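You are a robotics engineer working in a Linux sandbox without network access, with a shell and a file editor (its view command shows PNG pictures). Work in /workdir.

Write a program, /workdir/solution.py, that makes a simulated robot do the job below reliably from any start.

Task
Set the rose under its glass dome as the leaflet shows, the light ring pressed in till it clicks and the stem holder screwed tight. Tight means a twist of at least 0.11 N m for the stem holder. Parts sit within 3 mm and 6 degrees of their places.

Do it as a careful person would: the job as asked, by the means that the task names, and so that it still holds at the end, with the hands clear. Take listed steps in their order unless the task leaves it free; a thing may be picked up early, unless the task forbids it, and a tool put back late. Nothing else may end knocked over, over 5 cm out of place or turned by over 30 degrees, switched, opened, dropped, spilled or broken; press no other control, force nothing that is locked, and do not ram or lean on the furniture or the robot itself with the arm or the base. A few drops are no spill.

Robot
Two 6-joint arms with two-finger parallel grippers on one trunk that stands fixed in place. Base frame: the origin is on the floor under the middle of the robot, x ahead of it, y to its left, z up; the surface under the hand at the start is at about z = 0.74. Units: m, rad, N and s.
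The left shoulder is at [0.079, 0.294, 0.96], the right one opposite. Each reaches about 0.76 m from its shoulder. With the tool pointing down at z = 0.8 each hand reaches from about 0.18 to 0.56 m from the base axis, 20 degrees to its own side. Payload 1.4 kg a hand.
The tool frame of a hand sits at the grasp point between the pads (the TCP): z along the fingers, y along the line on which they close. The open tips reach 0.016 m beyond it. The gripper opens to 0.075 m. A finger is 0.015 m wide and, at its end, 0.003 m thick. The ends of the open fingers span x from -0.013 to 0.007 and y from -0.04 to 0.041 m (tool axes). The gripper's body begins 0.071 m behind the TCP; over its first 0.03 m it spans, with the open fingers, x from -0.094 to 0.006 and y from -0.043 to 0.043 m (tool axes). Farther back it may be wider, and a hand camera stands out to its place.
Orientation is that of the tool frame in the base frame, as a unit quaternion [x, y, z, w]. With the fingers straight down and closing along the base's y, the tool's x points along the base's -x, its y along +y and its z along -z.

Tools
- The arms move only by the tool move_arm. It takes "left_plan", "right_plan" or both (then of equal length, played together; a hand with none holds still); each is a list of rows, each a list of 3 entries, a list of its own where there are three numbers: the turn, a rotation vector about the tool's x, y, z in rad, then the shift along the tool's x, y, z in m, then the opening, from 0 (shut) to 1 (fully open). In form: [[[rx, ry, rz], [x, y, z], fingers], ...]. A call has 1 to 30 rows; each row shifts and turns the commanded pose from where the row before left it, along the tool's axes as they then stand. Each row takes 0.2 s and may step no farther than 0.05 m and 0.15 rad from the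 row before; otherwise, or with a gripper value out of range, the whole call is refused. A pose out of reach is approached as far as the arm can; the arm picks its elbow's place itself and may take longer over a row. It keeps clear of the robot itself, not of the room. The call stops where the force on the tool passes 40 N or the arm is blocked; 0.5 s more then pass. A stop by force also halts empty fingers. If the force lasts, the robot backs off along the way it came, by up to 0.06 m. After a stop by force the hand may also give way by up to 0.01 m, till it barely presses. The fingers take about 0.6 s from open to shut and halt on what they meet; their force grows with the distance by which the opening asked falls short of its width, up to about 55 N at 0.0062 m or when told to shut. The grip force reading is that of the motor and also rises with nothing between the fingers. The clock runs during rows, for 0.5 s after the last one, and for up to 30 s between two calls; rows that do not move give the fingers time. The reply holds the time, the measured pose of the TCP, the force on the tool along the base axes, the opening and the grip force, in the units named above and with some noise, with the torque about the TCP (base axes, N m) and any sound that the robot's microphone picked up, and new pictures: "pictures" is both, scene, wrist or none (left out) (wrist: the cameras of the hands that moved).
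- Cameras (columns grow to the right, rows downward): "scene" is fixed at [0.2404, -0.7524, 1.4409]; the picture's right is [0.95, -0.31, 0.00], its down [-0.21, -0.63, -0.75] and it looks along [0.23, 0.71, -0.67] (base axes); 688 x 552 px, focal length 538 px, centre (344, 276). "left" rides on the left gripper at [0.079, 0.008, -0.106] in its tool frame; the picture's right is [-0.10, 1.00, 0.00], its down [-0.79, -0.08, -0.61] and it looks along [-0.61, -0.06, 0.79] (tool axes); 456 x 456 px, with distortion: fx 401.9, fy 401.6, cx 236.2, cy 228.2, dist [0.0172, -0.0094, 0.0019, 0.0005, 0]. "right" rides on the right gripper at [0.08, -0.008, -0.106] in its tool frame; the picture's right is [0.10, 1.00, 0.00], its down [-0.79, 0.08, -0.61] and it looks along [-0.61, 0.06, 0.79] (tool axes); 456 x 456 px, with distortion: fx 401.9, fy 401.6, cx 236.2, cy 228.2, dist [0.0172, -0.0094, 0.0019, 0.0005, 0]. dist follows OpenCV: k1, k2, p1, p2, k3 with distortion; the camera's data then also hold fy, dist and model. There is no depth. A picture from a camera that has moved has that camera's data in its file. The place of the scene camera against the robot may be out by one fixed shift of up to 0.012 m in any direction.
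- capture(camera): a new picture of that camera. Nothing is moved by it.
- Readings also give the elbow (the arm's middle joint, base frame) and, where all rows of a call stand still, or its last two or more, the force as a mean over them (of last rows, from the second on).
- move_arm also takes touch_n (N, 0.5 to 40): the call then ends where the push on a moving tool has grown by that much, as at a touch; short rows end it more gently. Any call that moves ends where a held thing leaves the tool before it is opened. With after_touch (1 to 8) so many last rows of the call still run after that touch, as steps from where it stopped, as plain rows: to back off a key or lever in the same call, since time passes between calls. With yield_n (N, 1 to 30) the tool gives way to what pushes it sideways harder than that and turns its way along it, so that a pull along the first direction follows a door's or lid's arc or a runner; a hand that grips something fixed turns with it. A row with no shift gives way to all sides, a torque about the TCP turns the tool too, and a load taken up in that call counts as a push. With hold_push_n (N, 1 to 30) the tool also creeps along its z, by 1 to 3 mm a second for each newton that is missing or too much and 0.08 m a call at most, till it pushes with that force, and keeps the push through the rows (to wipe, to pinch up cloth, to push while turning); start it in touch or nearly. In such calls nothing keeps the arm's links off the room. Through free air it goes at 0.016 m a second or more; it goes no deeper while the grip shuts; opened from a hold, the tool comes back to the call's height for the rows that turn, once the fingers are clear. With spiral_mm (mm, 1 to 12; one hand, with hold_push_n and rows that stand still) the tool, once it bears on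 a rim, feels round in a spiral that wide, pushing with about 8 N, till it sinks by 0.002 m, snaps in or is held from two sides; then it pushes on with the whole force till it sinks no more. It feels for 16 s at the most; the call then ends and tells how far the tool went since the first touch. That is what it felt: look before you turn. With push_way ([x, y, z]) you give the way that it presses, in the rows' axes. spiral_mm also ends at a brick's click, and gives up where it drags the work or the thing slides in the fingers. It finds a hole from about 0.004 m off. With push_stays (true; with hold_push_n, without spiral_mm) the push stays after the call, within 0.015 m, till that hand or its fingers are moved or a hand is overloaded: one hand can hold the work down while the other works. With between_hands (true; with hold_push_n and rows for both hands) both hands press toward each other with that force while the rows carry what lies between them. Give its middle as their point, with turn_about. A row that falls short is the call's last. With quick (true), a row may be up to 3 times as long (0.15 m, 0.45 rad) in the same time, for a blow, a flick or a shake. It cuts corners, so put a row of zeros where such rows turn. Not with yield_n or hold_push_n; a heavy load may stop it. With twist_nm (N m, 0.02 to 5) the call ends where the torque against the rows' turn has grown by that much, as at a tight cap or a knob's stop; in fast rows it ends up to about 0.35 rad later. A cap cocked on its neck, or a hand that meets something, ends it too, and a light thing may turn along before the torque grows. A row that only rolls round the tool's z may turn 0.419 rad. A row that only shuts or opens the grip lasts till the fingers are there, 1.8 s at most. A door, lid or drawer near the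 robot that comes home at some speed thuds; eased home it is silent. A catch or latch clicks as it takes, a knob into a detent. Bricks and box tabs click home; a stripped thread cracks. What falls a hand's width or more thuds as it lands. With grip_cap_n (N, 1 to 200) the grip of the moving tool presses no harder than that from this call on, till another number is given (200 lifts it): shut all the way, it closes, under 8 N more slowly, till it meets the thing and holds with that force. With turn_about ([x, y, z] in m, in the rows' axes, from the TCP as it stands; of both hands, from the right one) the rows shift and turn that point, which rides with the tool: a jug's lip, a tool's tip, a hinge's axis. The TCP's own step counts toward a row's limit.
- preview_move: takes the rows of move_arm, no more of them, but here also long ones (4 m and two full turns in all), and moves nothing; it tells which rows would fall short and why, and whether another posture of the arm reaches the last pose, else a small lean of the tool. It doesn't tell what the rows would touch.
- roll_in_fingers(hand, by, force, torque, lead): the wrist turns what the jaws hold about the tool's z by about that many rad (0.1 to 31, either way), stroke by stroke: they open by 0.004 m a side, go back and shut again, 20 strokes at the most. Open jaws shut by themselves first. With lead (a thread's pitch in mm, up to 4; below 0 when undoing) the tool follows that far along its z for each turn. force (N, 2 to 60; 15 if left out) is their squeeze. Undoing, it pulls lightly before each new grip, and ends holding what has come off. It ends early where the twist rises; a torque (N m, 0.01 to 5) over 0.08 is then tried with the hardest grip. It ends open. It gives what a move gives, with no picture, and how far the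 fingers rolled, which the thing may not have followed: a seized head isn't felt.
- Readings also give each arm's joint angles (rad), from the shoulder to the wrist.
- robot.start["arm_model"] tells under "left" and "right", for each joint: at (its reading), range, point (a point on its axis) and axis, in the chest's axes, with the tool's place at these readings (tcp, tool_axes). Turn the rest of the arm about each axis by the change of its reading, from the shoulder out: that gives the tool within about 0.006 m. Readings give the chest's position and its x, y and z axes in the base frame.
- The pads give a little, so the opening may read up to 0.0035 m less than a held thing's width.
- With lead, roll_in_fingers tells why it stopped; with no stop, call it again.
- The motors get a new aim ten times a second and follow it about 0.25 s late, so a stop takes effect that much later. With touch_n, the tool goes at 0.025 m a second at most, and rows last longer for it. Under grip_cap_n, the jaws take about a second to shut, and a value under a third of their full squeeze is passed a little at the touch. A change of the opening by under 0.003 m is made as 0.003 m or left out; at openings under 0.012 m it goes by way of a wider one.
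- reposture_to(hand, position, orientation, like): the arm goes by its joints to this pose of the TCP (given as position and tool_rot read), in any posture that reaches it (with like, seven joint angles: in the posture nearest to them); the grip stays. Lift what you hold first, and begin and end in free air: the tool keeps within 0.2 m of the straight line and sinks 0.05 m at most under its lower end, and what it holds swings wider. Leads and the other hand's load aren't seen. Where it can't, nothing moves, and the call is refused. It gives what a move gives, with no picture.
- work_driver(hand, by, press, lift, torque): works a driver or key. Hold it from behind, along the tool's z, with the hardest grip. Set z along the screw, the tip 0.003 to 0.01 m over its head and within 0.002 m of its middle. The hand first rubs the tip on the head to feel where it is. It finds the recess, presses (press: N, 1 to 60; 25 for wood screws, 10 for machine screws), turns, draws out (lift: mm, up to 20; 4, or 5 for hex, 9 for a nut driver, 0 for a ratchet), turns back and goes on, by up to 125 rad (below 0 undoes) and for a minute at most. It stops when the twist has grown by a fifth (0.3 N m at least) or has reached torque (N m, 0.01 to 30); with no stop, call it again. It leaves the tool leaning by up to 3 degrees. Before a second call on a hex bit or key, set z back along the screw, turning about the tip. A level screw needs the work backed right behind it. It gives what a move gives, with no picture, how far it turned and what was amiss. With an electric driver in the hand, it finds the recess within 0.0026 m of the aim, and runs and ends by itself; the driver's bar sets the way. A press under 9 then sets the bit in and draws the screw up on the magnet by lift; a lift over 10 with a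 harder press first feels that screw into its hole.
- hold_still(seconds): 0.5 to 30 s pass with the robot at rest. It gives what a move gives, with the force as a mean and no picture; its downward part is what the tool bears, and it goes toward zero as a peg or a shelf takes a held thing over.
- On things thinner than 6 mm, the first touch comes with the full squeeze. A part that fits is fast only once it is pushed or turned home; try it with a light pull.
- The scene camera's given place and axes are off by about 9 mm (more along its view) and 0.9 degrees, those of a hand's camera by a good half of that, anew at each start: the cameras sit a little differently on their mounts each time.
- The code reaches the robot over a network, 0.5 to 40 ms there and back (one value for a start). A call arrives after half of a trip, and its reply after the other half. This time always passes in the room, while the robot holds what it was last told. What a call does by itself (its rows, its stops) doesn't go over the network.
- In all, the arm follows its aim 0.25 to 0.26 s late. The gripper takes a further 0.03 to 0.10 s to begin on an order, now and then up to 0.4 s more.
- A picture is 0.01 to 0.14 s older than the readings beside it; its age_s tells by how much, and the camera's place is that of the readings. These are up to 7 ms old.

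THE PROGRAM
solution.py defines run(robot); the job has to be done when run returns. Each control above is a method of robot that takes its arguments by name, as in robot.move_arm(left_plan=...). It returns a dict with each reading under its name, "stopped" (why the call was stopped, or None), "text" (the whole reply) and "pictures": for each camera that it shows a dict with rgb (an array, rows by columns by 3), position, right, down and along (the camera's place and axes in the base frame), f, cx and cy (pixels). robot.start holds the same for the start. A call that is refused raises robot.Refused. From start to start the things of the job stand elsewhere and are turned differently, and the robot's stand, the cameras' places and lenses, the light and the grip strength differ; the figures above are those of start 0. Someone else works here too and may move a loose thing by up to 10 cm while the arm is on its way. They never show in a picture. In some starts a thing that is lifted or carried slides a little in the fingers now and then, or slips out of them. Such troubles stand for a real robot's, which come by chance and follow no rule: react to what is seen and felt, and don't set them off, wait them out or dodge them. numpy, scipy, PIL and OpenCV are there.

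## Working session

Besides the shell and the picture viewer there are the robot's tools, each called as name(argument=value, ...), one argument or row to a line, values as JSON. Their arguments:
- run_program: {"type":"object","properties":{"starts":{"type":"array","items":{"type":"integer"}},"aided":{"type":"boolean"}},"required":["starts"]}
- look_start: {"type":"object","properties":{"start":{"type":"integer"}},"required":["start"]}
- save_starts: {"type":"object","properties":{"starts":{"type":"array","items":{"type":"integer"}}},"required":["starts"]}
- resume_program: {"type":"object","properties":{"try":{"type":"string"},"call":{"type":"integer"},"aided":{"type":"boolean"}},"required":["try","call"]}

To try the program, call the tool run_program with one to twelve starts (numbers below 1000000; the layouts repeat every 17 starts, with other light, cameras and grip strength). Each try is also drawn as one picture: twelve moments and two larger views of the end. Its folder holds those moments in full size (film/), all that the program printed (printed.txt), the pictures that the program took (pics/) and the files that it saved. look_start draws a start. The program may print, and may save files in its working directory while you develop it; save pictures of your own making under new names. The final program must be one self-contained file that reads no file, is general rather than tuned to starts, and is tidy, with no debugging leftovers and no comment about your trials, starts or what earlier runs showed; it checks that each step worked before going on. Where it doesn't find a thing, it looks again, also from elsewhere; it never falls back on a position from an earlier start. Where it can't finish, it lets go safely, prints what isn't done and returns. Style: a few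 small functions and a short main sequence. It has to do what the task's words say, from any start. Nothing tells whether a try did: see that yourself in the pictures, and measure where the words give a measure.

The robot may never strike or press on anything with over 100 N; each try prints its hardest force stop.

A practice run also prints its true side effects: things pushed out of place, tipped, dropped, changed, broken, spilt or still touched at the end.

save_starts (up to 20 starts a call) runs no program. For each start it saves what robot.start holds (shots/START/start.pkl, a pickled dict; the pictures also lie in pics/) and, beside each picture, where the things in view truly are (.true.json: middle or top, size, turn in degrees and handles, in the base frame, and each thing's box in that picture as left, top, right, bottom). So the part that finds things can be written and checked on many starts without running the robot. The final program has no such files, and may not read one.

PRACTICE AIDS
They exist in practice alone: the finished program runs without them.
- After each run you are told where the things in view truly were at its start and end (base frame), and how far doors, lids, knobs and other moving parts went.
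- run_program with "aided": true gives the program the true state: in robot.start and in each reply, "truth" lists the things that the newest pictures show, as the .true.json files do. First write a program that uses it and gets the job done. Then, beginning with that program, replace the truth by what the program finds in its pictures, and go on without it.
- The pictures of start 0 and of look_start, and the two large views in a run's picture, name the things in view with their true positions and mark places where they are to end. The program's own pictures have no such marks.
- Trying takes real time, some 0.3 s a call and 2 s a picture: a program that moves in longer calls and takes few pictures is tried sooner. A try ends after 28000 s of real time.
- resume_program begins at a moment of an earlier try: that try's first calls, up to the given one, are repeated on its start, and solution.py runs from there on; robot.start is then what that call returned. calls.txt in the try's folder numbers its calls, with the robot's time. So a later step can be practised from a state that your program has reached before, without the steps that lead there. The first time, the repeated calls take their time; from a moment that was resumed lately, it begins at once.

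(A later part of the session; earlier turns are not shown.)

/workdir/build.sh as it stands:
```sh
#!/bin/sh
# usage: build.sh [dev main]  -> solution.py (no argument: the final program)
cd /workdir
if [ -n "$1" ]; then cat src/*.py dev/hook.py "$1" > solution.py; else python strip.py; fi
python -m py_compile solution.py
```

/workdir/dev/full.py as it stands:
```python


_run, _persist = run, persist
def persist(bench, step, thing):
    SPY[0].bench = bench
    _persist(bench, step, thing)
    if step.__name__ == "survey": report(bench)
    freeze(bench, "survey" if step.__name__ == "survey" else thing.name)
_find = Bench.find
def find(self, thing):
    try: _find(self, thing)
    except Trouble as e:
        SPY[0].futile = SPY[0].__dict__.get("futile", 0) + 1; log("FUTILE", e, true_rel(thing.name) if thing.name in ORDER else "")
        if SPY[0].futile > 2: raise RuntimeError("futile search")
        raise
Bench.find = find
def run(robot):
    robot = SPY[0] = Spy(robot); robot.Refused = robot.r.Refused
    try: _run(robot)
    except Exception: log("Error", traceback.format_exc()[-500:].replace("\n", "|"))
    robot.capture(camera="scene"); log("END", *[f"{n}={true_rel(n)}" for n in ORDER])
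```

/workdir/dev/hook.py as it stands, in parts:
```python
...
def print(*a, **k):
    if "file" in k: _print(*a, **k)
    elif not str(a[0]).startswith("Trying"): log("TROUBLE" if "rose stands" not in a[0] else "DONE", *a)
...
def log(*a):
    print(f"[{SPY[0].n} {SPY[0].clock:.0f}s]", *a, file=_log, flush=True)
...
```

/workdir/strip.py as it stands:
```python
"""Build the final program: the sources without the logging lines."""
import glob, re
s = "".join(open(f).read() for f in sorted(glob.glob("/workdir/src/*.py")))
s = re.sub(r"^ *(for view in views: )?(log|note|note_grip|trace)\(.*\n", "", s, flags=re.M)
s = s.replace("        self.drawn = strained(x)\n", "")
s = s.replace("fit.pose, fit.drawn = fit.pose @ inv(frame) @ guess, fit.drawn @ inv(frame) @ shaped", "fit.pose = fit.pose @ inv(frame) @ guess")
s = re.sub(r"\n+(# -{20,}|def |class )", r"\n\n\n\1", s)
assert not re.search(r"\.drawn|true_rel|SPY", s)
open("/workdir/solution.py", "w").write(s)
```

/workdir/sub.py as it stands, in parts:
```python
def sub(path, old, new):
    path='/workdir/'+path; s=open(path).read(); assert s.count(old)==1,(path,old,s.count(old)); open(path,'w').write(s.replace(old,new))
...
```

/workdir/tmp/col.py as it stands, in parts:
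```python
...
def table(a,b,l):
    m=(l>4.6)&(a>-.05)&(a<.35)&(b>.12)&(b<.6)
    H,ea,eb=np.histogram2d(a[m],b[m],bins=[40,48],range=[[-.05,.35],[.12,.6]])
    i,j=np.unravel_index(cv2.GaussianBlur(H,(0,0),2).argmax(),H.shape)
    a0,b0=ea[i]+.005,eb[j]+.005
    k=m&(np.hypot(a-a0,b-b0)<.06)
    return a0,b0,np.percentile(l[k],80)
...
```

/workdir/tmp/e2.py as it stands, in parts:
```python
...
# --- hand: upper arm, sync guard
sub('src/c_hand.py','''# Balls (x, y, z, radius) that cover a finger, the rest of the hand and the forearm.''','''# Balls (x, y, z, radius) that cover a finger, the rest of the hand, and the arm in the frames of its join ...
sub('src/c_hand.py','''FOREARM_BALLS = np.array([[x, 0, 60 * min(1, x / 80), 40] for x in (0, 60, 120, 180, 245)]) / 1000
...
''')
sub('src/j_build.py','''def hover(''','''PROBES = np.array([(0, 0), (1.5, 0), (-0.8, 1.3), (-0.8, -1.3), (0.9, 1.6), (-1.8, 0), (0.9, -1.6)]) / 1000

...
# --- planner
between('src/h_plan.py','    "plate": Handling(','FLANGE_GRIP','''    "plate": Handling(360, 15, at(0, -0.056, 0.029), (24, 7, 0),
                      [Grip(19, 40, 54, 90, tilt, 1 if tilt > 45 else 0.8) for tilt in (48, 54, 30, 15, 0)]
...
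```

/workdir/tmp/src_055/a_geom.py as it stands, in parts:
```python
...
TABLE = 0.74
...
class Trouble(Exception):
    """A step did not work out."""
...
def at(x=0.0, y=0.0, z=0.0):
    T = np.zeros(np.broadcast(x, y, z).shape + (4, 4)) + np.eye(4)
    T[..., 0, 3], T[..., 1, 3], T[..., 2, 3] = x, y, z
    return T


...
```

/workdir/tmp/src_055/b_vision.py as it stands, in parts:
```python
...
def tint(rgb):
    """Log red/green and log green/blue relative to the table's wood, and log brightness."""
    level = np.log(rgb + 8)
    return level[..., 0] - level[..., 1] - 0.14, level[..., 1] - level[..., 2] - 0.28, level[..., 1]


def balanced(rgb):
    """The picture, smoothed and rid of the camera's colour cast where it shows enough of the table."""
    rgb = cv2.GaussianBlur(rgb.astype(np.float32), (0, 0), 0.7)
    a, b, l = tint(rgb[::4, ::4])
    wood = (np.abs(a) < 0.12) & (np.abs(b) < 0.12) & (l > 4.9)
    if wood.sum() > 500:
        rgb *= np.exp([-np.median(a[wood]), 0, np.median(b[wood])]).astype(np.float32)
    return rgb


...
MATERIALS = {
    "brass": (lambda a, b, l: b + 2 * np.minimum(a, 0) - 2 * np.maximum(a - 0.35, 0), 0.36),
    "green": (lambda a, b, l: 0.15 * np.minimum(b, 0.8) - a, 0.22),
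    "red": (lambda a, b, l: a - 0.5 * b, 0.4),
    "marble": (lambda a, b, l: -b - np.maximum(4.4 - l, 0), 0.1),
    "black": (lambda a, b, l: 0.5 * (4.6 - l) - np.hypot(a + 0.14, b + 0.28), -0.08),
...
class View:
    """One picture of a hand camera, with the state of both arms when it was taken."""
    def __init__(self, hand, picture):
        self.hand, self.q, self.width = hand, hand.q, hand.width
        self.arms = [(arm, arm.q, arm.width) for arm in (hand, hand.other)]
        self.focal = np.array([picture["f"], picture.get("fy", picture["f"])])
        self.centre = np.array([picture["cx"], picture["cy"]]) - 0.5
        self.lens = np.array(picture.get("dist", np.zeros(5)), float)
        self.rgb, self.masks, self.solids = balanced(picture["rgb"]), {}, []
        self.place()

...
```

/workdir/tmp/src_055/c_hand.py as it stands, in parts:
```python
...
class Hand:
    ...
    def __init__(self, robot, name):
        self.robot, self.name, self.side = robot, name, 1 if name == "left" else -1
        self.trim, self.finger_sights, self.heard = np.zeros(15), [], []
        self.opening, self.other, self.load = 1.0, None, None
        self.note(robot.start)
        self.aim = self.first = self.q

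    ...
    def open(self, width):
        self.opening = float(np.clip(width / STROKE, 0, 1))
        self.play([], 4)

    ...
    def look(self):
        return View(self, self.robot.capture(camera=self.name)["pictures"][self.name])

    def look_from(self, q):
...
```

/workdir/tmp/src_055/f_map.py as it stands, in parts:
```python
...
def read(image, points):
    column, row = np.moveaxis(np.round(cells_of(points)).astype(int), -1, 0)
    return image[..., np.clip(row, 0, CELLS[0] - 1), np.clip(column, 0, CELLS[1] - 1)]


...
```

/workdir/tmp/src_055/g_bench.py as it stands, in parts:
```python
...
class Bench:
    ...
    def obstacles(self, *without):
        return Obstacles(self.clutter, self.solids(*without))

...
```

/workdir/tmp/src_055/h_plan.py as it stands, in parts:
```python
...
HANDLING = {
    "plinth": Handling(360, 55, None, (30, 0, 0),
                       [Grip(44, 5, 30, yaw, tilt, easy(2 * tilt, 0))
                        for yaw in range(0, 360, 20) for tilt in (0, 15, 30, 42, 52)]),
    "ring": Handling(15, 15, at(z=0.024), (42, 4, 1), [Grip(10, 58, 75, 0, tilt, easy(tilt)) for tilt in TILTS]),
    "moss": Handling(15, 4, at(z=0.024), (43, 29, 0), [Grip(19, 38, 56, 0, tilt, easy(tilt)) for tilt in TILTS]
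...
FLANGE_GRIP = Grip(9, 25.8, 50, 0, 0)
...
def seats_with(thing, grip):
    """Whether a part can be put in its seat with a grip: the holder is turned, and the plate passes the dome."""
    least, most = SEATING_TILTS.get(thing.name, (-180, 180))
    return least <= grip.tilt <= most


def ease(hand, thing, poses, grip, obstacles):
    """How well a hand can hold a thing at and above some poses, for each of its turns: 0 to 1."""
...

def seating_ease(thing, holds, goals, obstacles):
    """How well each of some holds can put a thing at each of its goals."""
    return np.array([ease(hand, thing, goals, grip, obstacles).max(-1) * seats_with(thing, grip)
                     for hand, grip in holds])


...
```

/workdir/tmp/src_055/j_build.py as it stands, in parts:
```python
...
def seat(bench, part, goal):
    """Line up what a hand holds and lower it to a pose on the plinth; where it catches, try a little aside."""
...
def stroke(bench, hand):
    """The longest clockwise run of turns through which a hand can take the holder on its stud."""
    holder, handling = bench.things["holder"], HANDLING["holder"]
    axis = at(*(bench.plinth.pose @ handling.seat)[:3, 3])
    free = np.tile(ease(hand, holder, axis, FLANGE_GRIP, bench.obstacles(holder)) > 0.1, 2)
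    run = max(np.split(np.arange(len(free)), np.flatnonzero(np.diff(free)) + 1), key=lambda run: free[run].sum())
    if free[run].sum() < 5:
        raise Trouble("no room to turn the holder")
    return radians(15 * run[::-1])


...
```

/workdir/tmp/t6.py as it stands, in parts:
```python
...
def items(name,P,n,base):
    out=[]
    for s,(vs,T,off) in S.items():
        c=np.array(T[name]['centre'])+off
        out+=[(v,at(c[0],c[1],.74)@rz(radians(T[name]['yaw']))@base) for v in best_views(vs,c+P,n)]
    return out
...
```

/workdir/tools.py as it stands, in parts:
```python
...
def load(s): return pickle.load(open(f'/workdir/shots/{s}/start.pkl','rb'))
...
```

```bash
cd /workdir; cat > tmp/cast2.py <<'E'
exec(open('/workdir/dev/off.py').read())
files={}
for d in glob.glob('runs/0[0-9]*_start*')+glob.glob('shots/*'):
    s=int(d.split('start')[-1].split('/')[-1])
    for cam in ('left','right'):
        f=f'{d}/pics/000_{cam}.png'
        if glob.glob(f) and (d.startswith('shots') or (s,cam) not in files and len(glob.glob(d+'/pics/00[1-9]_*png'))): files[s,cam]=f
rows=[]
for (s,cam),f in sorted(files.items()):
    rgb=cv2.imread(f)[...,::-1].astype(np.float32)
    F=np.vstack([rgb[370:420,20:70].reshape(-1,3)]).mean(0)
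    g=cv2.GaussianBlur(rgb,(0,0),.7); a,b,l=tint(g[:400:2,::2])
    noise=np.median(np.abs(rgb[...,1]-cv2.medianBlur(rgb[...,1],3))[20:200]+0)
    hp=(rgb[...,1]-cv2.GaussianBlur(rgb[...,1],(0,0),1.5))[370:420,20:70].std()
    rows.append((s,cam,*tint(F),np.percentile(l,75),(rgb[...,0]>250).mean(),hp))
pickle.dump(files,open('tmp/files.pkl','wb'))
R=np.array([r[2:] for r in rows]); print(len(R)); print(np.percentile(R,[0,1,5,50,95,99,100],axis=0))
m=np.median(R,0)
for r in sorted(rows,key=lambda r:-np.hypot(r[2]-m[0],r[3]-m[1]))[:12]: print(r[:2],np.array(r[2:]))
print()
for r in sorted(rows,key=lambda r:-abs(r[5]-m[3]))[:8]: print(r[:2],np.array(r[2:]))
E
python tmp/cast2.py
```

```text
358
[[-0.21 -0.32  3.42  4.82  0.    0.86]
 [-0.18 -0.3   3.52  4.92  0.    1.23]
 [-0.16 -0.29  3.59  4.98  0.    1.48]
 [-0.11 -0.23  3.87  5.14  0.    2.56]
 [-0.05 -0.17  4.24  5.31  0.06  4.75]
 [-0.   -0.15  4.42  5.39  0.19  5.74]
 [ 0.18 -0.09  4.9   5.57  0.65  8.35]]
(110, 'left') [ 0.18 -0.09  3.61  5.04  0.07  2.45]
(12, 'right') [ 0.   -0.12  3.75  5.2   0.    2.55]
(595, 'right') [ 0.02 -0.14  4.03  5.17  0.    4.14]
(592, 'right') [-0.   -0.14  3.61  5.03  0.    1.83]
(561, 'left') [-0.21 -0.32  3.76  4.96  0.    1.76]
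(67, 'right') [ 0.   -0.15  3.52  4.92  0.    2.41]
(42, 'right') [-0.02 -0.16  3.96  5.15  0.    2.17]
(590, 'left') [-0.03 -0.16  4.22  5.03  0.01  1.78]
(45, 'right') [-0.04 -0.16  3.69  5.24  0.    2.46]
(523, 'left') [-0.16 -0.31  3.83  5.05  0.    2.41]
(536, 'left') [-0.18 -0.3   3.78  5.1   0.    1.44]
(539, 'left') [-0.18 -0.29  3.86  4.88  0.    1.96]

(529, 'right') [-0.11 -0.22  4.9   5.57  0.65  8.35]
(83, 'right') [-0.08 -0.18  4.27  5.48  0.35  4.67]
(573, 'left') [-0.11 -0.27  3.84  4.82  0.    2.07]
(95, 'left') [-0.1  -0.24  3.72  4.87  0.    2.56]
(539, 'left') [-0.18 -0.29  3.86  4.88  0.    1.96]
(590, 'right') [-0.07 -0.21  4.32  5.4   0.26  4.52]
(529, 'left') [-0.16 -0.27  4.35  5.39  0.14  2.11]
(48, 'right') [-0.16 -0.27  3.65  5.38  0.08  1.41]
```

```bash
cd /workdir; cat > tmp/cast3.py <<'E'
exec(open('/workdir/dev/off.py').read())
files=pickle.load(open('tmp/files.pkl','rb'))
rows=[]
for (s,cam),f in sorted(files.items()):
    rgb=cv2.imread(f)[...,::-1].astype(np.float32)
    F=np.log(np.median(rgb[370:420,20:70].reshape(-1,3),0)); Fm=np.log(rgb[370:420,20:70].mean((0,1)))
    g=cv2.GaussianBlur(rgb,(0,0),.7); a,b,l=tint(g[:400:3,::3])
    c=np.array([Fm[0]-Fm[1],Fm[1]-Fm[2]])-(0.04,0.06)
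    w=c.copy()
    for k in range(4):
        m=(np.hypot(a-w[0],b-w[1])<.1)&(l>4.7)
        if m.sum()<300: break
        w=np.array([np.median(a[m]),np.median(b[m])])
    rows.append((s,cam,*c,*w,m.mean(),np.percentile(l[m],75) if m.any() else 0,np.percentile(l,75)))
R=np.array([r[2:] for r in rows]); ok=R[:,4]>.1
print(ok.mean()); print(np.percentile(np.c_[R,R[:,2:4]-R[:,:2],R[:,5]-R[:,6]][ok],[0,1,5,50,95,99,100],axis=0).round(3))
print(np.polyfit(R[ok,0],R[ok,2],1),np.polyfit(R[ok,1],R[ok,3],1))
for r in sorted(rows,key=lambda r:-np.hypot(r[4]-r[2],r[5]-r[3]))[:8]: print(r[:2],np.array(r[2:]))
ims=[cv2.resize(cv2.imread(files[k]),(304,304)) for k in [(529,'right'),(529,'left'),(573,'left'),(83,'right'),(595,'right'),(561,'left'),(590,'right'),(110,'left')]]
cv2.imwrite('tmp/a.png',np.vstack([np.hstack(ims[:4]),np.hstack(ims[4:])]))
E
python tmp/cast3.py
```

```text
0.9916201117318436
[[-0.13 -0.11 -0.06 -0.06  0.15  4.89  4.87 -0.09 -0.12 -0.22]
 [-0.09 -0.09 -0.05 -0.05  0.18  4.92  4.92 -0.06 -0.08 -0.11]
 [-0.07 -0.07 -0.03 -0.03  0.33  5.03  4.98 -0.03 -0.04  0.01]
 [-0.   -0.    0.01  0.01  0.48  5.19  5.14  0.01  0.01  0.04]
 [ 0.07  0.07  0.07  0.06  0.59  5.35  5.31  0.06  0.08  0.14]
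 [ 0.13  0.1   0.12  0.1   0.63  5.42  5.38  0.1   0.12  0.25]
 [ 0.35  0.18  0.29  0.17  0.66  5.43  5.48  0.13  0.17  0.3 ]]
[0.57 0.02] [0.35 0.01]
(509, 'left') [-0.06 -0.09  0.06  0.08  0.31  5.08  5.24]
(543, 'left') [-0.05 -0.04  0.07  0.09  0.24  4.91  5.13]
(97, 'left') [-0.04 -0.08  0.06  0.06  0.2   5.01  5.03]
(556, 'left') [ 0.02 -0.03  0.12  0.11  0.23  4.92  4.99]
(577, 'left') [-0.04 -0.03  0.06  0.09  0.25  4.95  5.05]
(12, 'right') [0.13 0.14 0.04 0.02 0.46 5.26 5.2 ]
(588, 'right') [-0.02 -0.03  0.07  0.08  0.43  5.22  5.16]
(505, 'left') [-0.01 -0.05  0.08  0.06  0.18  5.1   5.02]
```

View /workdir/tmp/a.png

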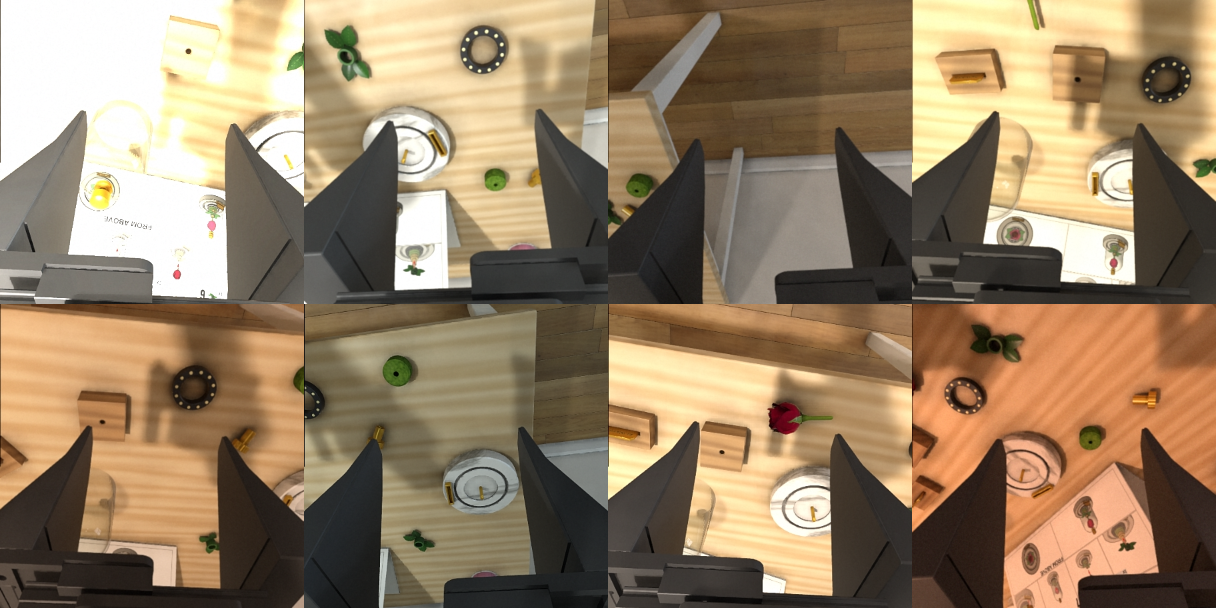

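```bash
cd /workdir; cat sub.py | head -20; python - <<'E'
from sub import sub
sub('src/b_vision.py','''def balanced(rgb):
    """The picture, smoothed and rid of the camera's colour cast where it shows enough of the table."""
    rgb = cv2.GaussianBlur(rgb.astype(np.float32), (0, 0), 0.7)
    a, b, l = tint(rgb[::4, ::4])
''','''def tone(rgb):
    """A picture's colour cast, by the grey finger in its corner while the hand is open, and its excess of light."""
    a, b, _ = tint(rgb[370:420, 20:70].mean((0, 1)))
    return a + 0.11, b + 0.23, np.percentile(tint(rgb[::4, ::4].astype(float))[2], 75) - 5.14


def balanced(rgb, tones):
    """The picture, smoothed and rid of the camera's cast: roughly by some tones, then by the table's wood."""
    a, b, l = np.median(tones, 0) - np.clip(np.median(tones, 0), (-0.04, -0.04, -0.08), (0.04, 0.04, 0.1))
    rgb = cv2.GaussianBlur((rgb * np.exp([-l - a, -l, b - l])).astype(np.float32), (0, 0), 0.7)
    a, b, l = tint(rgb[::4, ::4])
''')
sub('src/b_vision.py','balanced(picture["rgb"]), {}, []','balanced(picture["rgb"], hand.tones), {}, []')
sub('src/c_hand.py','''        self.opening, self.other, self.load = 1.0, None, None
''','''        self.opening, self.other, self.load = 1.0, None, None
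        self.tones = [tone(robot.start["pictures"][name]["rgb"])]
''')
sub('src/c_hand.py','''        return View(self, self.robot.capture(camera=self.name)["pictures"][self.name])
''','''        picture = self.robot.capture(camera=self.name)["pictures"][self.name]
        self.tones = (self.tones + [tone(picture["rgb"])])[:15]
        return View(self, picture)
''')
sub('src/h_plan.py','''def seating_ease(thing, holds, goals, obstacles):
    """How well each of some holds can put a thing at each of its goals."""
    return np.array([ease(hand, thing, goals, grip, obstacles).max(-1) * seats_with(thing, grip)
                     for hand, grip in holds])
''','''def free_turns(hand, holder, seat, obstacles):
    """The longest clockwise run of turns through which a hand can take the holder in its seat."""
    free = np.tile(ease(hand, holder, at(*seat[:3, 3]), FLANGE_GRIP, obstacles) > 0.1, 2)
    run = max(np.split(np.arange(len(free)), np.flatnonzero(np.diff(free)) + 1), key=lambda run: free[run].sum())
    return radians(15 * run[free[run]][::-1])


def seating_ease(thing, holds, goals, obstacles):
    """How well each of some holds can put a thing at each of its goals, and turn the holder on its stud."""
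    marks = np.array([ease(hand, thing, goals, grip, obstacles).max(-1) * seats_with(thing, grip)
                      for hand, grip in holds])
    if thing.name == "holder" and goals[0, 2, 3] > TABLE + 0.03:
        for k in np.flatnonzero(marks.any(1)):
            marks[k] *= np.clip((len(free_turns(holds[k][0], thing, goals[0], obstacles)) - 4) / 8, 0, 1)
    return marks
''')
sub('src/j_build.py','''    """The longest clockwise run of turns through which a hand can take the holder on its stud."""
    holder, handling = bench.things["holder"], HANDLING["holder"]
    axis = at(*(bench.plinth.pose @ handling.seat)[:3, 3])
    free = np.tile(ease(hand, holder, axis, FLANGE_GRIP, bench.obstacles(holder)) > 0.1, 2)
    run = max(np.split(np.arange(len(free)), np.flatnonzero(np.diff(free)) + 1), key=lambda run: free[run].sum())
    if free[run].sum() < 5:
        raise Trouble("no room to turn the holder")
    return radians(15 * run[::-1])
''','''    """The turns of one stroke of a hand on the holder."""
    holder = bench.things["holder"]
    angles = free_turns(hand, holder, bench.plinth.pose @ HANDLING["holder"].seat, bench.obstacles(holder))
    if len(angles) < 3:
        raise Trouble("no room to turn the holder")
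    return angles
''')
E
python - <<'E'
import glob,re
L=open('/workdir/runs/065_start107/calls.txt').read().split('\n'); print(L[:3])
t=[(int(l.split()[0]),float(l.split()[1]),l.split()[3]) for l in L if l.strip() and l.split()[0].isdigit()]
print([ (n,round(x)) for (n,x,k) in t if k=='capture'])
print(open('/workdir/runs/065_start107/printed.txt').read())
E
```

```text
def sub(path, old, new):
    path='/workdir/'+path; s=open(path).read(); assert s.count(old)==1,(path,old,s.count(old)); open(path,'w').write(s.replace(old,new))
def between(path, a, b, new):
    path='/workdir/'+path; s=open(path).read(); i=s.index(a); j=s.index(b,i) if b else len(s); open(path,'w').write(s[:i]+new+s[j:])
['1 5.2 s move_arm', '2 9.1 s move_arm', '3 9.1 s capture']
[(3, 9), (5, 12), (7, 15), (9, 17), (11, 20), (13, 22), (15, 27), (17, 29), (19, 34), (21, 38), (24, 48), (26, 51), (28, 57), (30, 63), (32, 69), (34, 73), (36, 79), (38, 83), (42, 96), (44, 99), (46, 102), (48, 104), (50, 108), (52, 110), (54, 114), (56, 116), (58, 121), (60, 125), (63, 135), (65, 138), (68, 148), (70, 153), (72, 157), (74, 160), (77, 168), (80, 176), (82, 193), (87, 203), (106, 223), (130, 243), (133, 248), (137, 254), (139, 257), (147, 276), (169, 300), (174, 304), (177, 312), (195, 325), (197, 326), (240, 378), (247, 394), (266, 415), (271, 418), (274, 426), (288, 436), (290, 436), (292, 437), (294, 438), (296, 439), (327, 463), (328, 463), (335, 481), (343, 506), (365, 536), (378, 546), (383, 561), (410, 600), (426, 613), (432, 625), (454, 649), (466, 658), (470, 668), (482, 677), (504, 708), (522, 730), (541, 754), (559, 776), (577, 798), (595, 820), (613, 843), (632, 866), (648, 887), (667, 910), (683, 931), (700, 953), (719, 976), (737, 998), (755, 1021), (772, 1043), (788, 1064), (805, 1086), (823, 1108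), (840, 1130), (851, 1148), (868, 1170), (885, 1192), (917, 1232), (937, 1251), (938, 1251), (944, 1268), (949, 1276), (972, 1294), (976, 1300), (980, 1303), (982, 1308), (990, 1313), (992, 1314), (994, 1315), (1013, 1328), (1014, 1328), (1015, 1328), (1033, 1343), (1034, 1343), (1038, 1353), (1043, 1362), (1064, 1390), (1068, 1393), (1070, 1398), (1075, 1412), (1088, 1421), (1099, 1428), (1100, 1429), (1101, 1429), (1106, 1442), (1120, 1456), (1121, 1456), (1126, 1469), (1132, 1487), (1139, 1498), (1161, 1524), (1202, 1554), (1205, 1562), (1210, 1576), (1236, 1595), (1237, 1595), (1241, 1608), (1252, 1616), (1269, 1630), (1270, 1630), (1275, 1644), (1285, 1666), (1310, 1704), (1321, 1712), (1325, 1723), (1336, 1730), (1351, 1742), (1352, 1742)]
Trying again: stopped in row 3 (left hand): the force on the tool passed its limit at 48 N (the readings are from after the stop); the commanded pose is now the measured one
The rose stands under its dome.
```

```bash
cd /workdir; python - <<'E'
import glob,cv2,numpy as np
f=sorted(glob.glob('runs/065_start107/pics/*.png'),key=lambda x:int(x.split('/')[-1].split('_')[0]))
n=lambda x:int(x.split('/')[-1].split('_')[0])
f=[x for x in f if 82<=n(x)<=545][:32]
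ims=[cv2.putText(cv2.resize(cv2.imread(x),(190,190))[::-1,::-1].copy(),x.split('/')[-1][:6],(2,14),0,.5,(0,255,255),1) for x in f]
ims+=[ims[0]*0]*(-len(ims)%8)
cv2.imwrite('tmp/a.png',np.vstack([np.hstack(ims[i:i+8]) for i in range(0,len(ims),8)]))
E
awk 'NR>1 && $2-p>0 {d=$2-p} {p=$2; if ($1>=335 && $1<=470) printf "%s:%.1f ", $1, d}' runs/065_start107/calls.txt
```

```text
335:0.1 336:7.7 337:3.0 338:3.1 339:6.6 340:1.2 341:2.9 342:0.8 343:0.8 344:1.2 345:0.7 346:0.8 347:0.7 348:0.8 349:0.7 350:0.7 351:0.8 352:0.7 353:0.8 354:0.7 355:0.8 356:0.7 357:0.8 358:0.7 359:2.9 360:1.6 361:0.8 362:7.4 363:3.4 364:1.3 365:1.3 366:1.2 367:0.8 368:0.7 369:0.7 370:0.8 371:0.7 372:0.8 373:0.7 374:0.7 375:0.8 376:1.6 377:1.5 378:1.5 379:6.9 380:1.7 381:4.5 382:1.8 383:1.8 384:1.4 385:0.7 386:0.7 387:0.8 388:0.7 389:0.8 390:0.7 391:0.8 392:0.7 393:0.8 394:0.7 395:0.7 396:0.8 397:0.7 398:0.8 399:0.7 400:0.8 401:0.7 402:0.7 403:0.8 404:3.1 405:1.6 406:8.8 407:6.5 408:0.8 409:1.9 410:1.9 411:1.2 412:0.8 413:0.7 414:0.7 415:0.8 416:0.7 417:0.8 418:0.7 419:0.8 420:0.7 421:0.7 422:0.8 423:1.5 424:1.6 425:0.7 426:0.1 427:1.7 428:3.4 429:2.7 430:3.4 431:0.7 432:0.1 433:1.1 434:0.8 435:0.7 436:0.8 437:0.7 438:0.8 439:0.7 440:0.7 441:0.8 442:0.7 443:0.8 444:0.7 445:0.8 446:0.7 447:0.8 448:3.1 449:1.3 450:0.8 451:1.8 452:4.6 453:1.3 454:1.3 455:1.2 456:0.8 457:0.7 458:0.7 459:0.8 460:0.7 461:0.8 462:0.7 463:0.7 464:0.8 465:0.9 466:0.1 467:6.7 468:1.2 469:1.9 470:0.1 
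```

View /workdir/tmp/a.png

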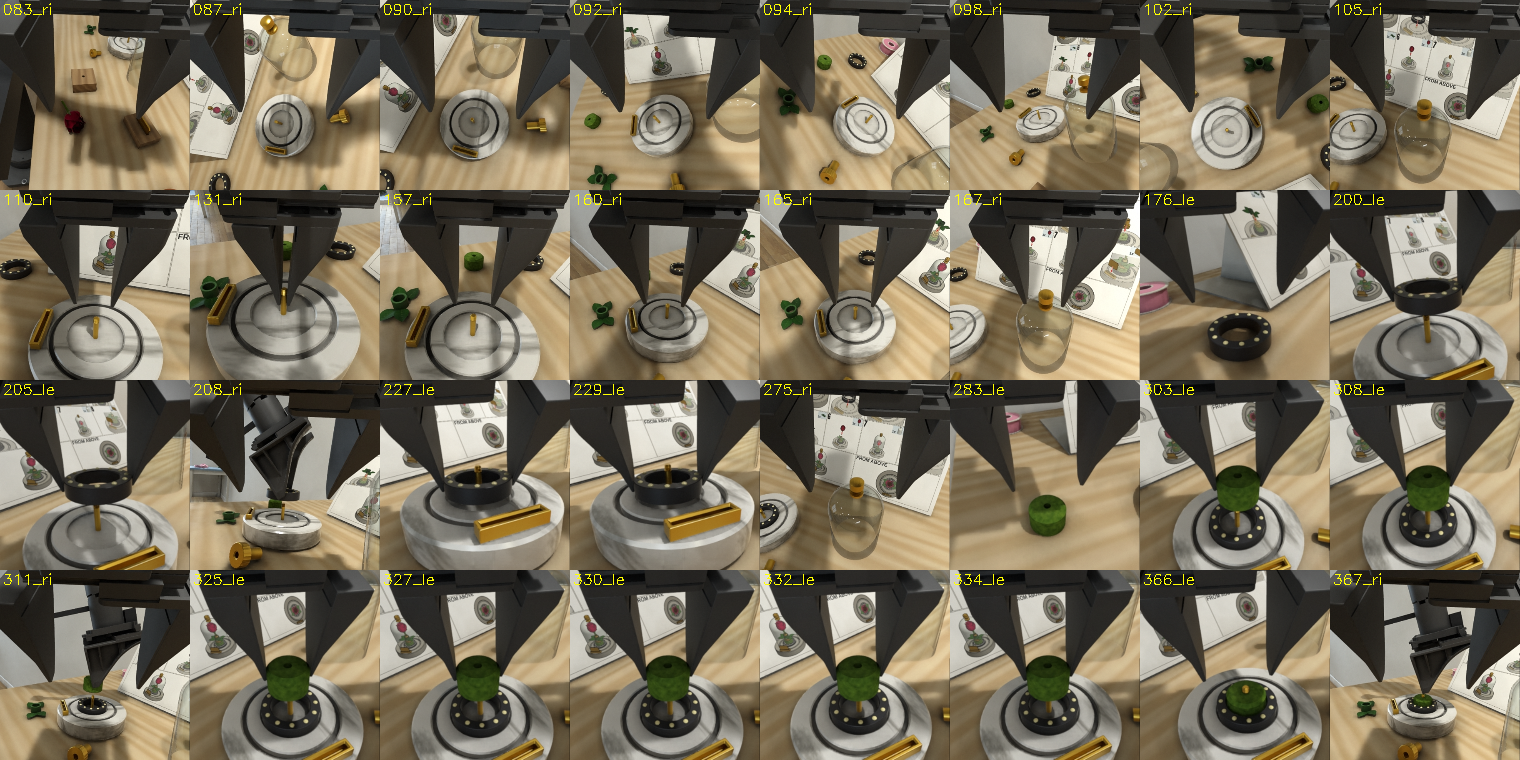

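```bash
cd /workdir; python - <<'E'
exec(open('/workdir/dev/off.py').read())
files=pickle.load(open('tmp/files.pkl','rb')); ims=[]
for k in [(529,'right'),(83,'right'),(595,'right'),(561,'left'),(590,'right'),(110,'left')]:
    rgb=cv2.imread(files[k])[...,::-1]; t=tone(rgb); b=balanced(rgb,[t]); print(k,np.array(t),b.dtype)
    m=np.zeros_like(rgb)
    for mat,col in (('table',(90,70,40)),('marble',(255,255,255)),('brass',(255,200,0)),('green',(0,200,0)),('red',(255,0,0))):
        s,th=MATERIALS[mat]; m[s(*tint(b))>th]=col
    ims.append(np.vstack([cv2.resize(np.clip(b,0,255).astype(np.uint8),(250,250)),cv2.resize(m,(250,250))]))
cv2.imwrite('tmp/a.png',np.hstack(ims)[...,::-1])
E
./build.sh dev/full.py
```

```text
(529, 'right') [-0.    0.01  0.43] float32
(83, 'right') [0.03 0.05 0.33] float32
(595, 'right') [0.13 0.09 0.01] float32
(561, 'left') [-0.1  -0.09 -0.19] float32
(590, 'right') [0.04 0.02 0.24] float32
(110, 'left') [ 0.29  0.14 -0.1 ] float32
```

View /workdir/tmp/a.png

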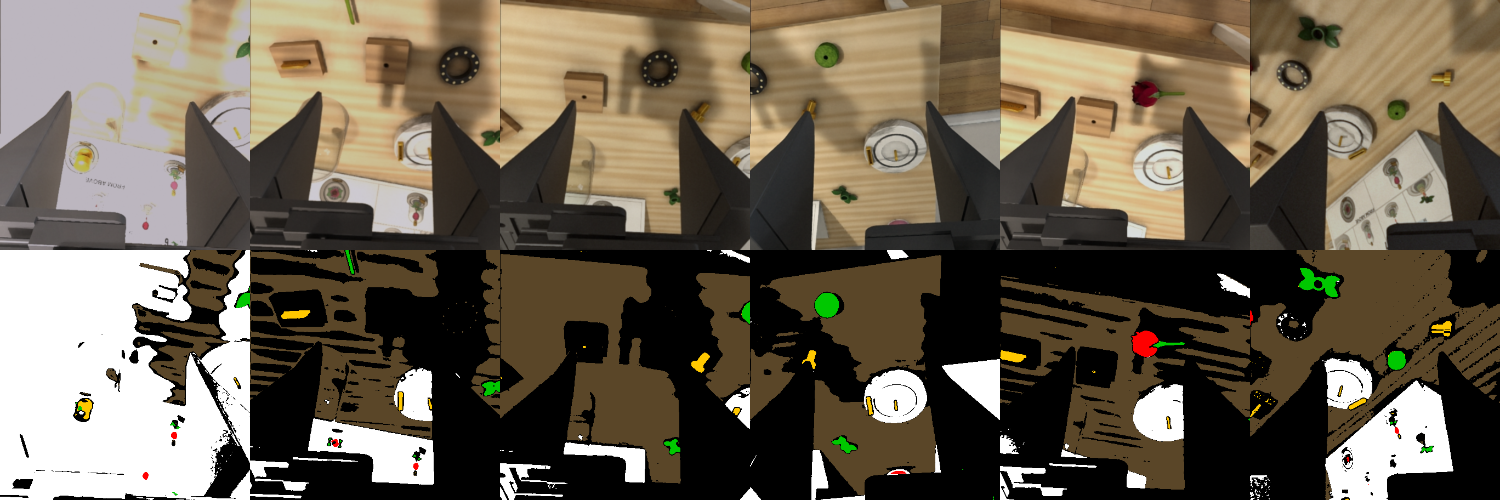

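run_program(
  starts=[106,107,110,595,561,590,592,539,573],
  aided=true,
)

```text
start 106: the program ran to its end; ended at 1788 s after 1342 calls; force stops 0; side effects: none; picture: runs/071_start106/film.png
truly, at the start (base frame, m): marble plinth middle [0.497, 0.023, 0.767], turned -89.0 degrees; moss cushion middle [0.267, 0.04, 0.752], turned -88.0 degrees; leaf sprig middle [0.369, 0.083, 0.747], turned -55.0 degrees; rose head middle [0.341, 0.198, 0.761], turned 80.0 degrees; glass dome middle [0.53, -0.14, 0.822], turned 85.0 degrees; name plate middle [0.351, -0.202, 0.765], turned -67.0 degrees; light ring middle [0.635, 0.196, 0.746], turned -49.0 degrees; stem holder middle [0.456, 0.182, 0.751], turned -148.0 degrees; rose block middle [0.35, -0.095, 0.755], turned -90.0 degrees; plate block middle [0.351, -0.202, 0.75], turned -67.0 degrees; onion head middle [0.455, -0.4, 0.77], turned -90.0 degrees; copper boiler middle [0.34, -0.445, 0.786], turned -90.0 degrees; leaflet middle [0.733, -0.117, 0.873], turned -89.0 degrees
truly, at the end (base frame, m): marble plinth middle [0.442, -0.016, 0.767], turned -89.0 degrees; moss cushion middle [0.443, -0.016, 0.776], turned -145.0 degrees; leaf sprig middle [0.442, -0.016, 0.806], turned -90.0 degrees; rose head middle [0.441, -0.016, 0.844], turned 54.0 degrees; glass dome middle [0.442, -0.015, 0.843], turned 102.0 degrees; name plate middle [0.386, -0.017, 0.782], turned -89.0 degrees; light ring middle [0.442, -0.016, 0.771], turned -82.0 degrees; stem holder middle [0.442, -0.016, 0.805], turned 52.0 degrees; copper boiler middle [0.34, -0.445, 0.786], turned -90.0 degrees; stove sleeve middle [0.32, -0.565, 0.762], turned -90.0 degrees; plate block middle [0.354, -0.201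, 0.75], turned -67.0 degrees; onion head middle [0.455, -0.4, 0.77], turned -90.0 degrees; petal column middle [0.45, -0.5, 0.768], turned -90.0 degrees; rose block middle [0.35, -0.095, 0.755], turned -90.0 degrees

start 107: the program ran to its end; ended at 1595 s after 1189 calls; force stops 0; side effects: none; picture: runs/071_start107/film.png
truly, at the start (base frame, m): marble plinth middle [0.471, -0.032, 0.767], turned -175.0 degrees; moss cushion middle [0.499, 0.167, 0.752], turned 12.0 degrees; leaf sprig middle [0.362, 0.098, 0.747], turned -111.0 degrees; rose head middle [0.258, -0.305, 0.761], turned 22.0 degrees; glass dome middle [0.475, -0.189, 0.822], turned -128.0 degrees; name plate middle [0.407, -0.352, 0.765], turned -79.0 degrees; light ring middle [0.607, 0.144, 0.746], turned -107.0 degrees; stem holder middle [0.356, -0.067, 0.751], turned 20.0 degrees; rose block middle [0.3, -0.195, 0.755], turned -90.0 degrees; plate block middle [0.407, -0.352, 0.75], turned -79.0 degrees; leaflet middle [0.692, -0.135, 0.873], turned -94.0 degrees
truly, at the end (base frame, m): marble plinth middle [0.436, 0.016, 0.767], turned -70.0 degrees; moss cushion middle [0.436, 0.016, 0.776], turned -15.0 degrees; leaf sprig middle [0.436, 0.016, 0.806], turned -69.0 degrees; rose head middle [0.435, 0.015, 0.844], turned 132.0 degrees; glass dome middle [0.435, 0.017, 0.843], turned -110.0 degrees; name plate middle [0.383, -0.002, 0.782], turned -70.0 degrees; light ring middle [0.436, 0.016, 0.771], turned -89.0 degrees; stem holder middle [0.436, 0.016, 0.805], turned -10.0 degrees; copper boiler middle [0.29, -0.545, 0.786], turned -90.0 degrees; rose block middle [0.3, -0.195, 0.755], turned -90.0 degrees; plate block middle [0.408,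 -0.351, 0.75], turned -79.0 degrees; onion head middle [0.405, -0.5, 0.77], turned -90.0 degrees; stove sleeve middle [0.27, -0.665, 0.762], turned -90.0 degrees; petal column middle [0.4, -0.6, 0.768], turned -90.0 degrees

start 110: the program ran to its end; ended at 1553 s after 1136 calls; force stops 0; side effects: none; picture: runs/071_start110/film.png
truly, at the start (base frame, m): marble plinth middle [0.52, 0.233, 0.767], turned 121.0 degrees; moss cushion middle [0.468, 0.358, 0.752], turned 93.0 degrees; leaf sprig middle [0.305, 0.234, 0.747], turned 69.0 degrees; rose head middle [0.328, 0.092, 0.761], turned 58.0 degrees; glass dome middle [0.673, 0.091, 0.822], turned -150.0 degrees; name plate middle [0.579, 0.009, 0.765], turned -48.0 degrees; light ring middle [0.378, 0.165, 0.746], turned -95.0 degrees; stem holder middle [0.404, 0.443, 0.751], turned -88.0 degrees; rose block middle [0.456, 0.039, 0.755], turned -45.0 degrees; plate block middle [0.579, 0.009, 0.75], turned -48.0 degrees
truly, at the end (base frame, m): marble plinth middle [0.512, 0.181, 0.767], turned -33.0 degrees; moss cushion middle [0.512, 0.182, 0.776], turned 124.0 degrees; leaf sprig middle [0.511, 0.181, 0.806], turned 147.0 degrees; rose head middle [0.511, 0.181, 0.844], turned 59.0 degrees; glass dome middle [0.513, 0.182, 0.843], turned -163.0 degrees; name plate middle [0.481, 0.135, 0.782], turned -34.0 degrees; light ring middle [0.512, 0.181, 0.771], turned -97.0 degrees; stem holder middle [0.512, 0.181, 0.805], turned -102.0 degrees

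start 595: the program ran to its end; ended at 1698 s after 1244 calls; force stops 0; side effects: none; picture: runs/071_start595/film.png
truly, at the start (base frame, m): marble plinth middle [0.549, 0.172, 0.767], turned -1.0 degrees; moss cushion middle [0.33, 0.075, 0.752], turned -122.0 degrees; leaf sprig middle [0.703, 0.024, 0.747], turned 29.0 degrees; rose head middle [0.373, -0.41, 0.761], turned 39.0 degrees; glass dome middle [0.55, -0.227, 0.822], turned -82.0 degrees; name plate middle [0.489, -0.361, 0.765], turned -55.0 degrees; light ring middle [0.354, -0.076, 0.746], turned 141.0 degrees; stem holder middle [0.429, 0.016, 0.751], turned 149.0 degrees; rose block middle [0.4, -0.195, 0.755], turned -90.0 degrees; plate block middle [0.489, -0.361, 0.75], turned -55.0 degrees
truly, at the end (base frame, m): marble plinth middle [0.468, 0.123, 0.767], turned -64.0 degrees; moss cushion middle [0.468, 0.123, 0.776], turned -90.0 degrees; leaf sprig middle [0.468, 0.123, 0.806], turned -63.0 degrees; rose head middle [0.466, 0.123, 0.844], turned 105.0 degrees; glass dome middle [0.469, 0.124, 0.843], turned -56.0 degrees; name plate middle [0.418, 0.099, 0.782], turned -63.0 degrees; light ring middle [0.468, 0.123, 0.771], turned 178.0 degrees; stem holder middle [0.468, 0.123, 0.805], turned -72.0 degrees; copper boiler middle [0.39, -0.545, 0.786], turned -90.0 degrees; rose block middle [0.4, -0.195, 0.755], turned -90.0 degrees; plate block middle [0.49, -0.361, 0.75], turned -55.0 degrees; stove sleeve middle [0.37, -0.665, 0.762], turned -90.0 degrees; onion head middle [0.505, -0.5, 0.77], turned -90.0 degrees

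start 561: the program ran to its end; ended at 1606 s after 1229 calls; force stops 0; side effects: none; picture: runs/071_start561/film.png
truly, at the start (base frame, m): marble plinth middle [0.549, 0.172, 0.767], turned -1.0 degrees; moss cushion middle [0.33, 0.075, 0.752], turned -122.0 degrees; leaf sprig middle [0.703, 0.024, 0.747], turned 29.0 degrees; rose head middle [0.373, -0.41, 0.761], turned 39.0 degrees; glass dome middle [0.55, -0.227, 0.822], turned -82.0 degrees; name plate middle [0.489, -0.361, 0.765], turned -55.0 degrees; light ring middle [0.354, -0.076, 0.746], turned 141.0 degrees; stem holder middle [0.429, 0.016, 0.751], turned 149.0 degrees; rose block middle [0.4, -0.195, 0.755], turned -90.0 degrees; plate block middle [0.489, -0.361, 0.75], turned -55.0 degrees
truly, at the end (base frame, m): marble plinth middle [0.468, 0.126, 0.767], turned -64.0 degrees; moss cushion middle [0.468, 0.126, 0.776], turned -117.0 degrees; leaf sprig middle [0.468, 0.126, 0.806], turned -65.0 degrees; rose head middle [0.47, 0.124, 0.844], turned -162.0 degrees; glass dome middle [0.469, 0.127, 0.843], turned -54.0 degrees; name plate middle [0.418, 0.102, 0.782], turned -64.0 degrees; light ring middle [0.468, 0.126, 0.771], turned 153.0 degrees; stem holder middle [0.468, 0.126, 0.805], turned -30.0 degrees; copper boiler middle [0.39, -0.545, 0.786], turned -90.0 degrees; rose block middle [0.4, -0.195, 0.755], turned -90.0 degrees; plate block middle [0.489, -0.361, 0.75], turned -55.0 degrees; stove sleeve middle [0.37, -0.665, 0.762], turned -90.0 degrees; onion head middle [0.505, -0.5, 0.77], turned -90.0 degrees

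start 590: the program ran to its end; ended at 1725 s after 1322 calls; force stops 0; side effects: none; picture: runs/071_start590/film.png
truly, at the start (base frame, m): marble plinth middle [0.535, -0.045, 0.767], turned -171.0 degrees; moss cushion middle [0.483, 0.209, 0.752], turned -161.0 degrees; leaf sprig middle [0.557, 0.113, 0.747], turned -1.0 degrees; rose head middle [0.384, -0.098, 0.761], turned 10.0 degrees; glass dome middle [0.572, -0.252, 0.822], turned -166.0 degrees; name plate middle [0.443, -0.333, 0.765], turned -94.0 degrees; light ring middle [0.407, 0.1, 0.746], turned -11.0 degrees; stem holder middle [0.553, 0.166, 0.751], turned -134.0 degrees; rose block middle [0.45, -0.195, 0.755], turned -90.0 degrees; plate block middle [0.443, -0.333, 0.75], turned -94.0 degrees
truly, at the end (base frame, m): marble plinth middle [0.47, -0.036, 0.767], turned -126.0 degrees; moss cushion middle [0.469, -0.036, 0.776], turned -179.0 degrees; leaf sprig middle [0.469, -0.036, 0.806], turned -126.0 degrees; rose head middle [0.47, -0.035, 0.844], turned 152.0 degrees; glass dome middle [0.47, -0.036, 0.843], turned -125.0 degrees; name plate middle [0.424, -0.002, 0.782], turned -125.0 degrees; light ring middle [0.47, -0.036, 0.771], turned -20.0 degrees; stem holder middle [0.47, -0.036, 0.805], turned -86.0 degrees; plate block middle [0.445, -0.333, 0.75], turned -94.0 degrees; copper boiler middle [0.44, -0.545, 0.786], turned -90.0 degrees; rose block middle [0.45, -0.195, 0.755], turned -90.0 degrees; stove sleeve middle [0.42, -0.665, 0.762], turned -90.0 degrees

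start 592: the program ran to its end; ended at 1468 s after 685 calls; force stops 0; side effects: none; picture: runs/071_start592/film.png
truly, at the start (base frame, m): marble plinth middle [0.513, 0.151, 0.767], turned 44.0 degrees; moss cushion middle [0.519, 0.311, 0.752], turned 100.0 degrees; leaf sprig middle [0.478, 0.405, 0.747], turned 40.0 degrees; rose head middle [0.311, 0.214, 0.761], turned -156.0 degrees; glass dome middle [0.508, -0.123, 0.822], turned -175.0 degrees; name plate middle [0.399, -0.099, 0.765], turned -115.0 degrees; light ring middle [0.318, 0.377, 0.746], turned -68.0 degrees; stem holder middle [0.613, 0.442, 0.751], turned 18.0 degrees; rose block middle [0.35, 0.005, 0.755], turned -90.0 degrees; plate block middle [0.399, -0.099, 0.75], turned -115.0 degrees; copper boiler middle [0.34, -0.345, 0.786], turned -90.0 degrees; onion head middle [0.455, -0.3, 0.77], turned -90.0 degrees
truly, at the end (base frame, m): marble plinth middle [0.472, 0.087, 0.767], turned -32.0 degrees; moss cushion middle [0.322, 0.198, 0.752], turned 162.0 degrees; leaf sprig middle [0.478, 0.405, 0.747], turned 40.0 degrees; rose head middle [0.285, 0.213, 0.761], turned -161.0 degrees; glass dome middle [0.495, -0.201, 0.822], turned -176.0 degrees; name plate middle [0.399, -0.099, 0.765], turned -115.0 degrees; light ring middle [0.472, 0.087, 0.771], turned -114.0 degrees; stem holder middle [0.613, 0.442, 0.751], turned 18.0 degrees; copper boiler middle [0.34, -0.345, 0.786], turned -90.0 degrees; stove sleeve middle [0.32, -0.465, 0.762], turned -90.0 degrees; petal column middle [0.45, -0.4, 0.768], turned -90.0 degrees; onion head middle [0.455, -0.3, 0.77], turned -90.0 degrees; slate base middle [0.445, -0.595, 0.754], turned -90.0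 degrees; plate block middle [0.399, -0.099, 0.75], turned -115.0 degrees

start 539: the program ran to its end; ended at 1700 s after 1280 calls; force stops 0; side effects: none; picture: runs/071_start539/film.png
truly, at the start (base frame, m): marble plinth middle [0.535, -0.045, 0.767], turned -171.0 degrees; moss cushion middle [0.483, 0.209, 0.752], turned -161.0 degrees; leaf sprig middle [0.557, 0.113, 0.747], turned -1.0 degrees; rose head middle [0.384, -0.098, 0.761], turned 10.0 degrees; glass dome middle [0.572, -0.252, 0.822], turned -166.0 degrees; name plate middle [0.443, -0.333, 0.765], turned -94.0 degrees; light ring middle [0.407, 0.1, 0.746], turned -11.0 degrees; stem holder middle [0.553, 0.166, 0.751], turned -134.0 degrees; rose block middle [0.45, -0.195, 0.755], turned -90.0 degrees; plate block middle [0.443, -0.333, 0.75], turned -94.0 degrees
truly, at the end (base frame, m): marble plinth middle [0.468, -0.037, 0.767], turned -131.0 degrees; moss cushion middle [0.468, -0.037, 0.776], turned 173.0 degrees; leaf sprig middle [0.468, -0.036, 0.806], turned 46.0 degrees; rose head middle [0.467, -0.038, 0.844], turned 95.0 degrees; glass dome middle [0.469, -0.037, 0.843], turned -135.0 degrees; name plate middle [0.426, 0.0, 0.782], turned -132.0 degrees; light ring middle [0.468, -0.037, 0.771], turned -23.0 degrees; stem holder middle [0.468, -0.037, 0.805], turned -28.0 degrees; plate block middle [0.445, -0.332, 0.75], turned -94.0 degrees; copper boiler middle [0.44, -0.545, 0.786], turned -90.0 degrees; rose block middle [0.45, -0.195, 0.755], turned -90.0 degrees; stove sleeve middle [0.42, -0.665, 0.762], turned -90.0 degrees

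start 573: the program ran to its end; ended at 1490 s after 1183 calls; force stops 5, the hardest at 54 N; side effects: dome leaves is still touched; picture: runs/071_start573/film.png
truly, at the start (base frame, m): marble plinth middle [0.535, -0.045, 0.767], turned -171.0 degrees; moss cushion middle [0.483, 0.209, 0.752], turned -161.0 degrees; leaf sprig middle [0.557, 0.113, 0.747], turned -1.0 degrees; rose head middle [0.384, -0.098, 0.761], turned 10.0 degrees; glass dome middle [0.572, -0.252, 0.822], turned -166.0 degrees; name plate middle [0.443, -0.333, 0.765], turned -94.0 degrees; light ring middle [0.407, 0.1, 0.746], turned -11.0 degrees; stem holder middle [0.553, 0.166, 0.751], turned -134.0 degrees; rose block middle [0.45, -0.195, 0.755], turned -90.0 degrees; plate block middle [0.443, -0.333, 0.75], turned -94.0 degrees
truly, at the end (base frame, m): marble plinth middle [0.469, -0.034, 0.767], turned -125.0 degrees; moss cushion middle [0.47, -0.034, 0.776], turned 179.0 degrees; leaf sprig middle [0.185, 0.381, 0.996], turned 5.0 degrees; rose head middle [0.384, -0.098, 0.761], turned 10.0 degrees; glass dome middle [0.572, -0.252, 0.822], turned -166.0 degrees; name plate middle [0.443, -0.333, 0.765], turned -94.0 degrees; light ring middle [0.469, -0.034, 0.771], turned -17.0 degrees; stem holder middle [0.469, -0.034, 0.805], turned -8.0 degrees; plate block middle [0.443, -0.333, 0.75], turned -94.0 degrees; copper boiler middle [0.44, -0.545, 0.786], turned -90.0 degrees; rose block middle [0.45, -0.195, 0.755], turned -90.0 degrees; stove sleeve middle [0.42, -0.665, 0.762], turned -90.0 degrees
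```

```bash
cd /workdir; rm -rf tmp/src_066; cp -r src tmp/src_066; ./s 066 230
```

```text
== 066*grep: /workdir/runs/066*/log.txt: No such file or directory
```

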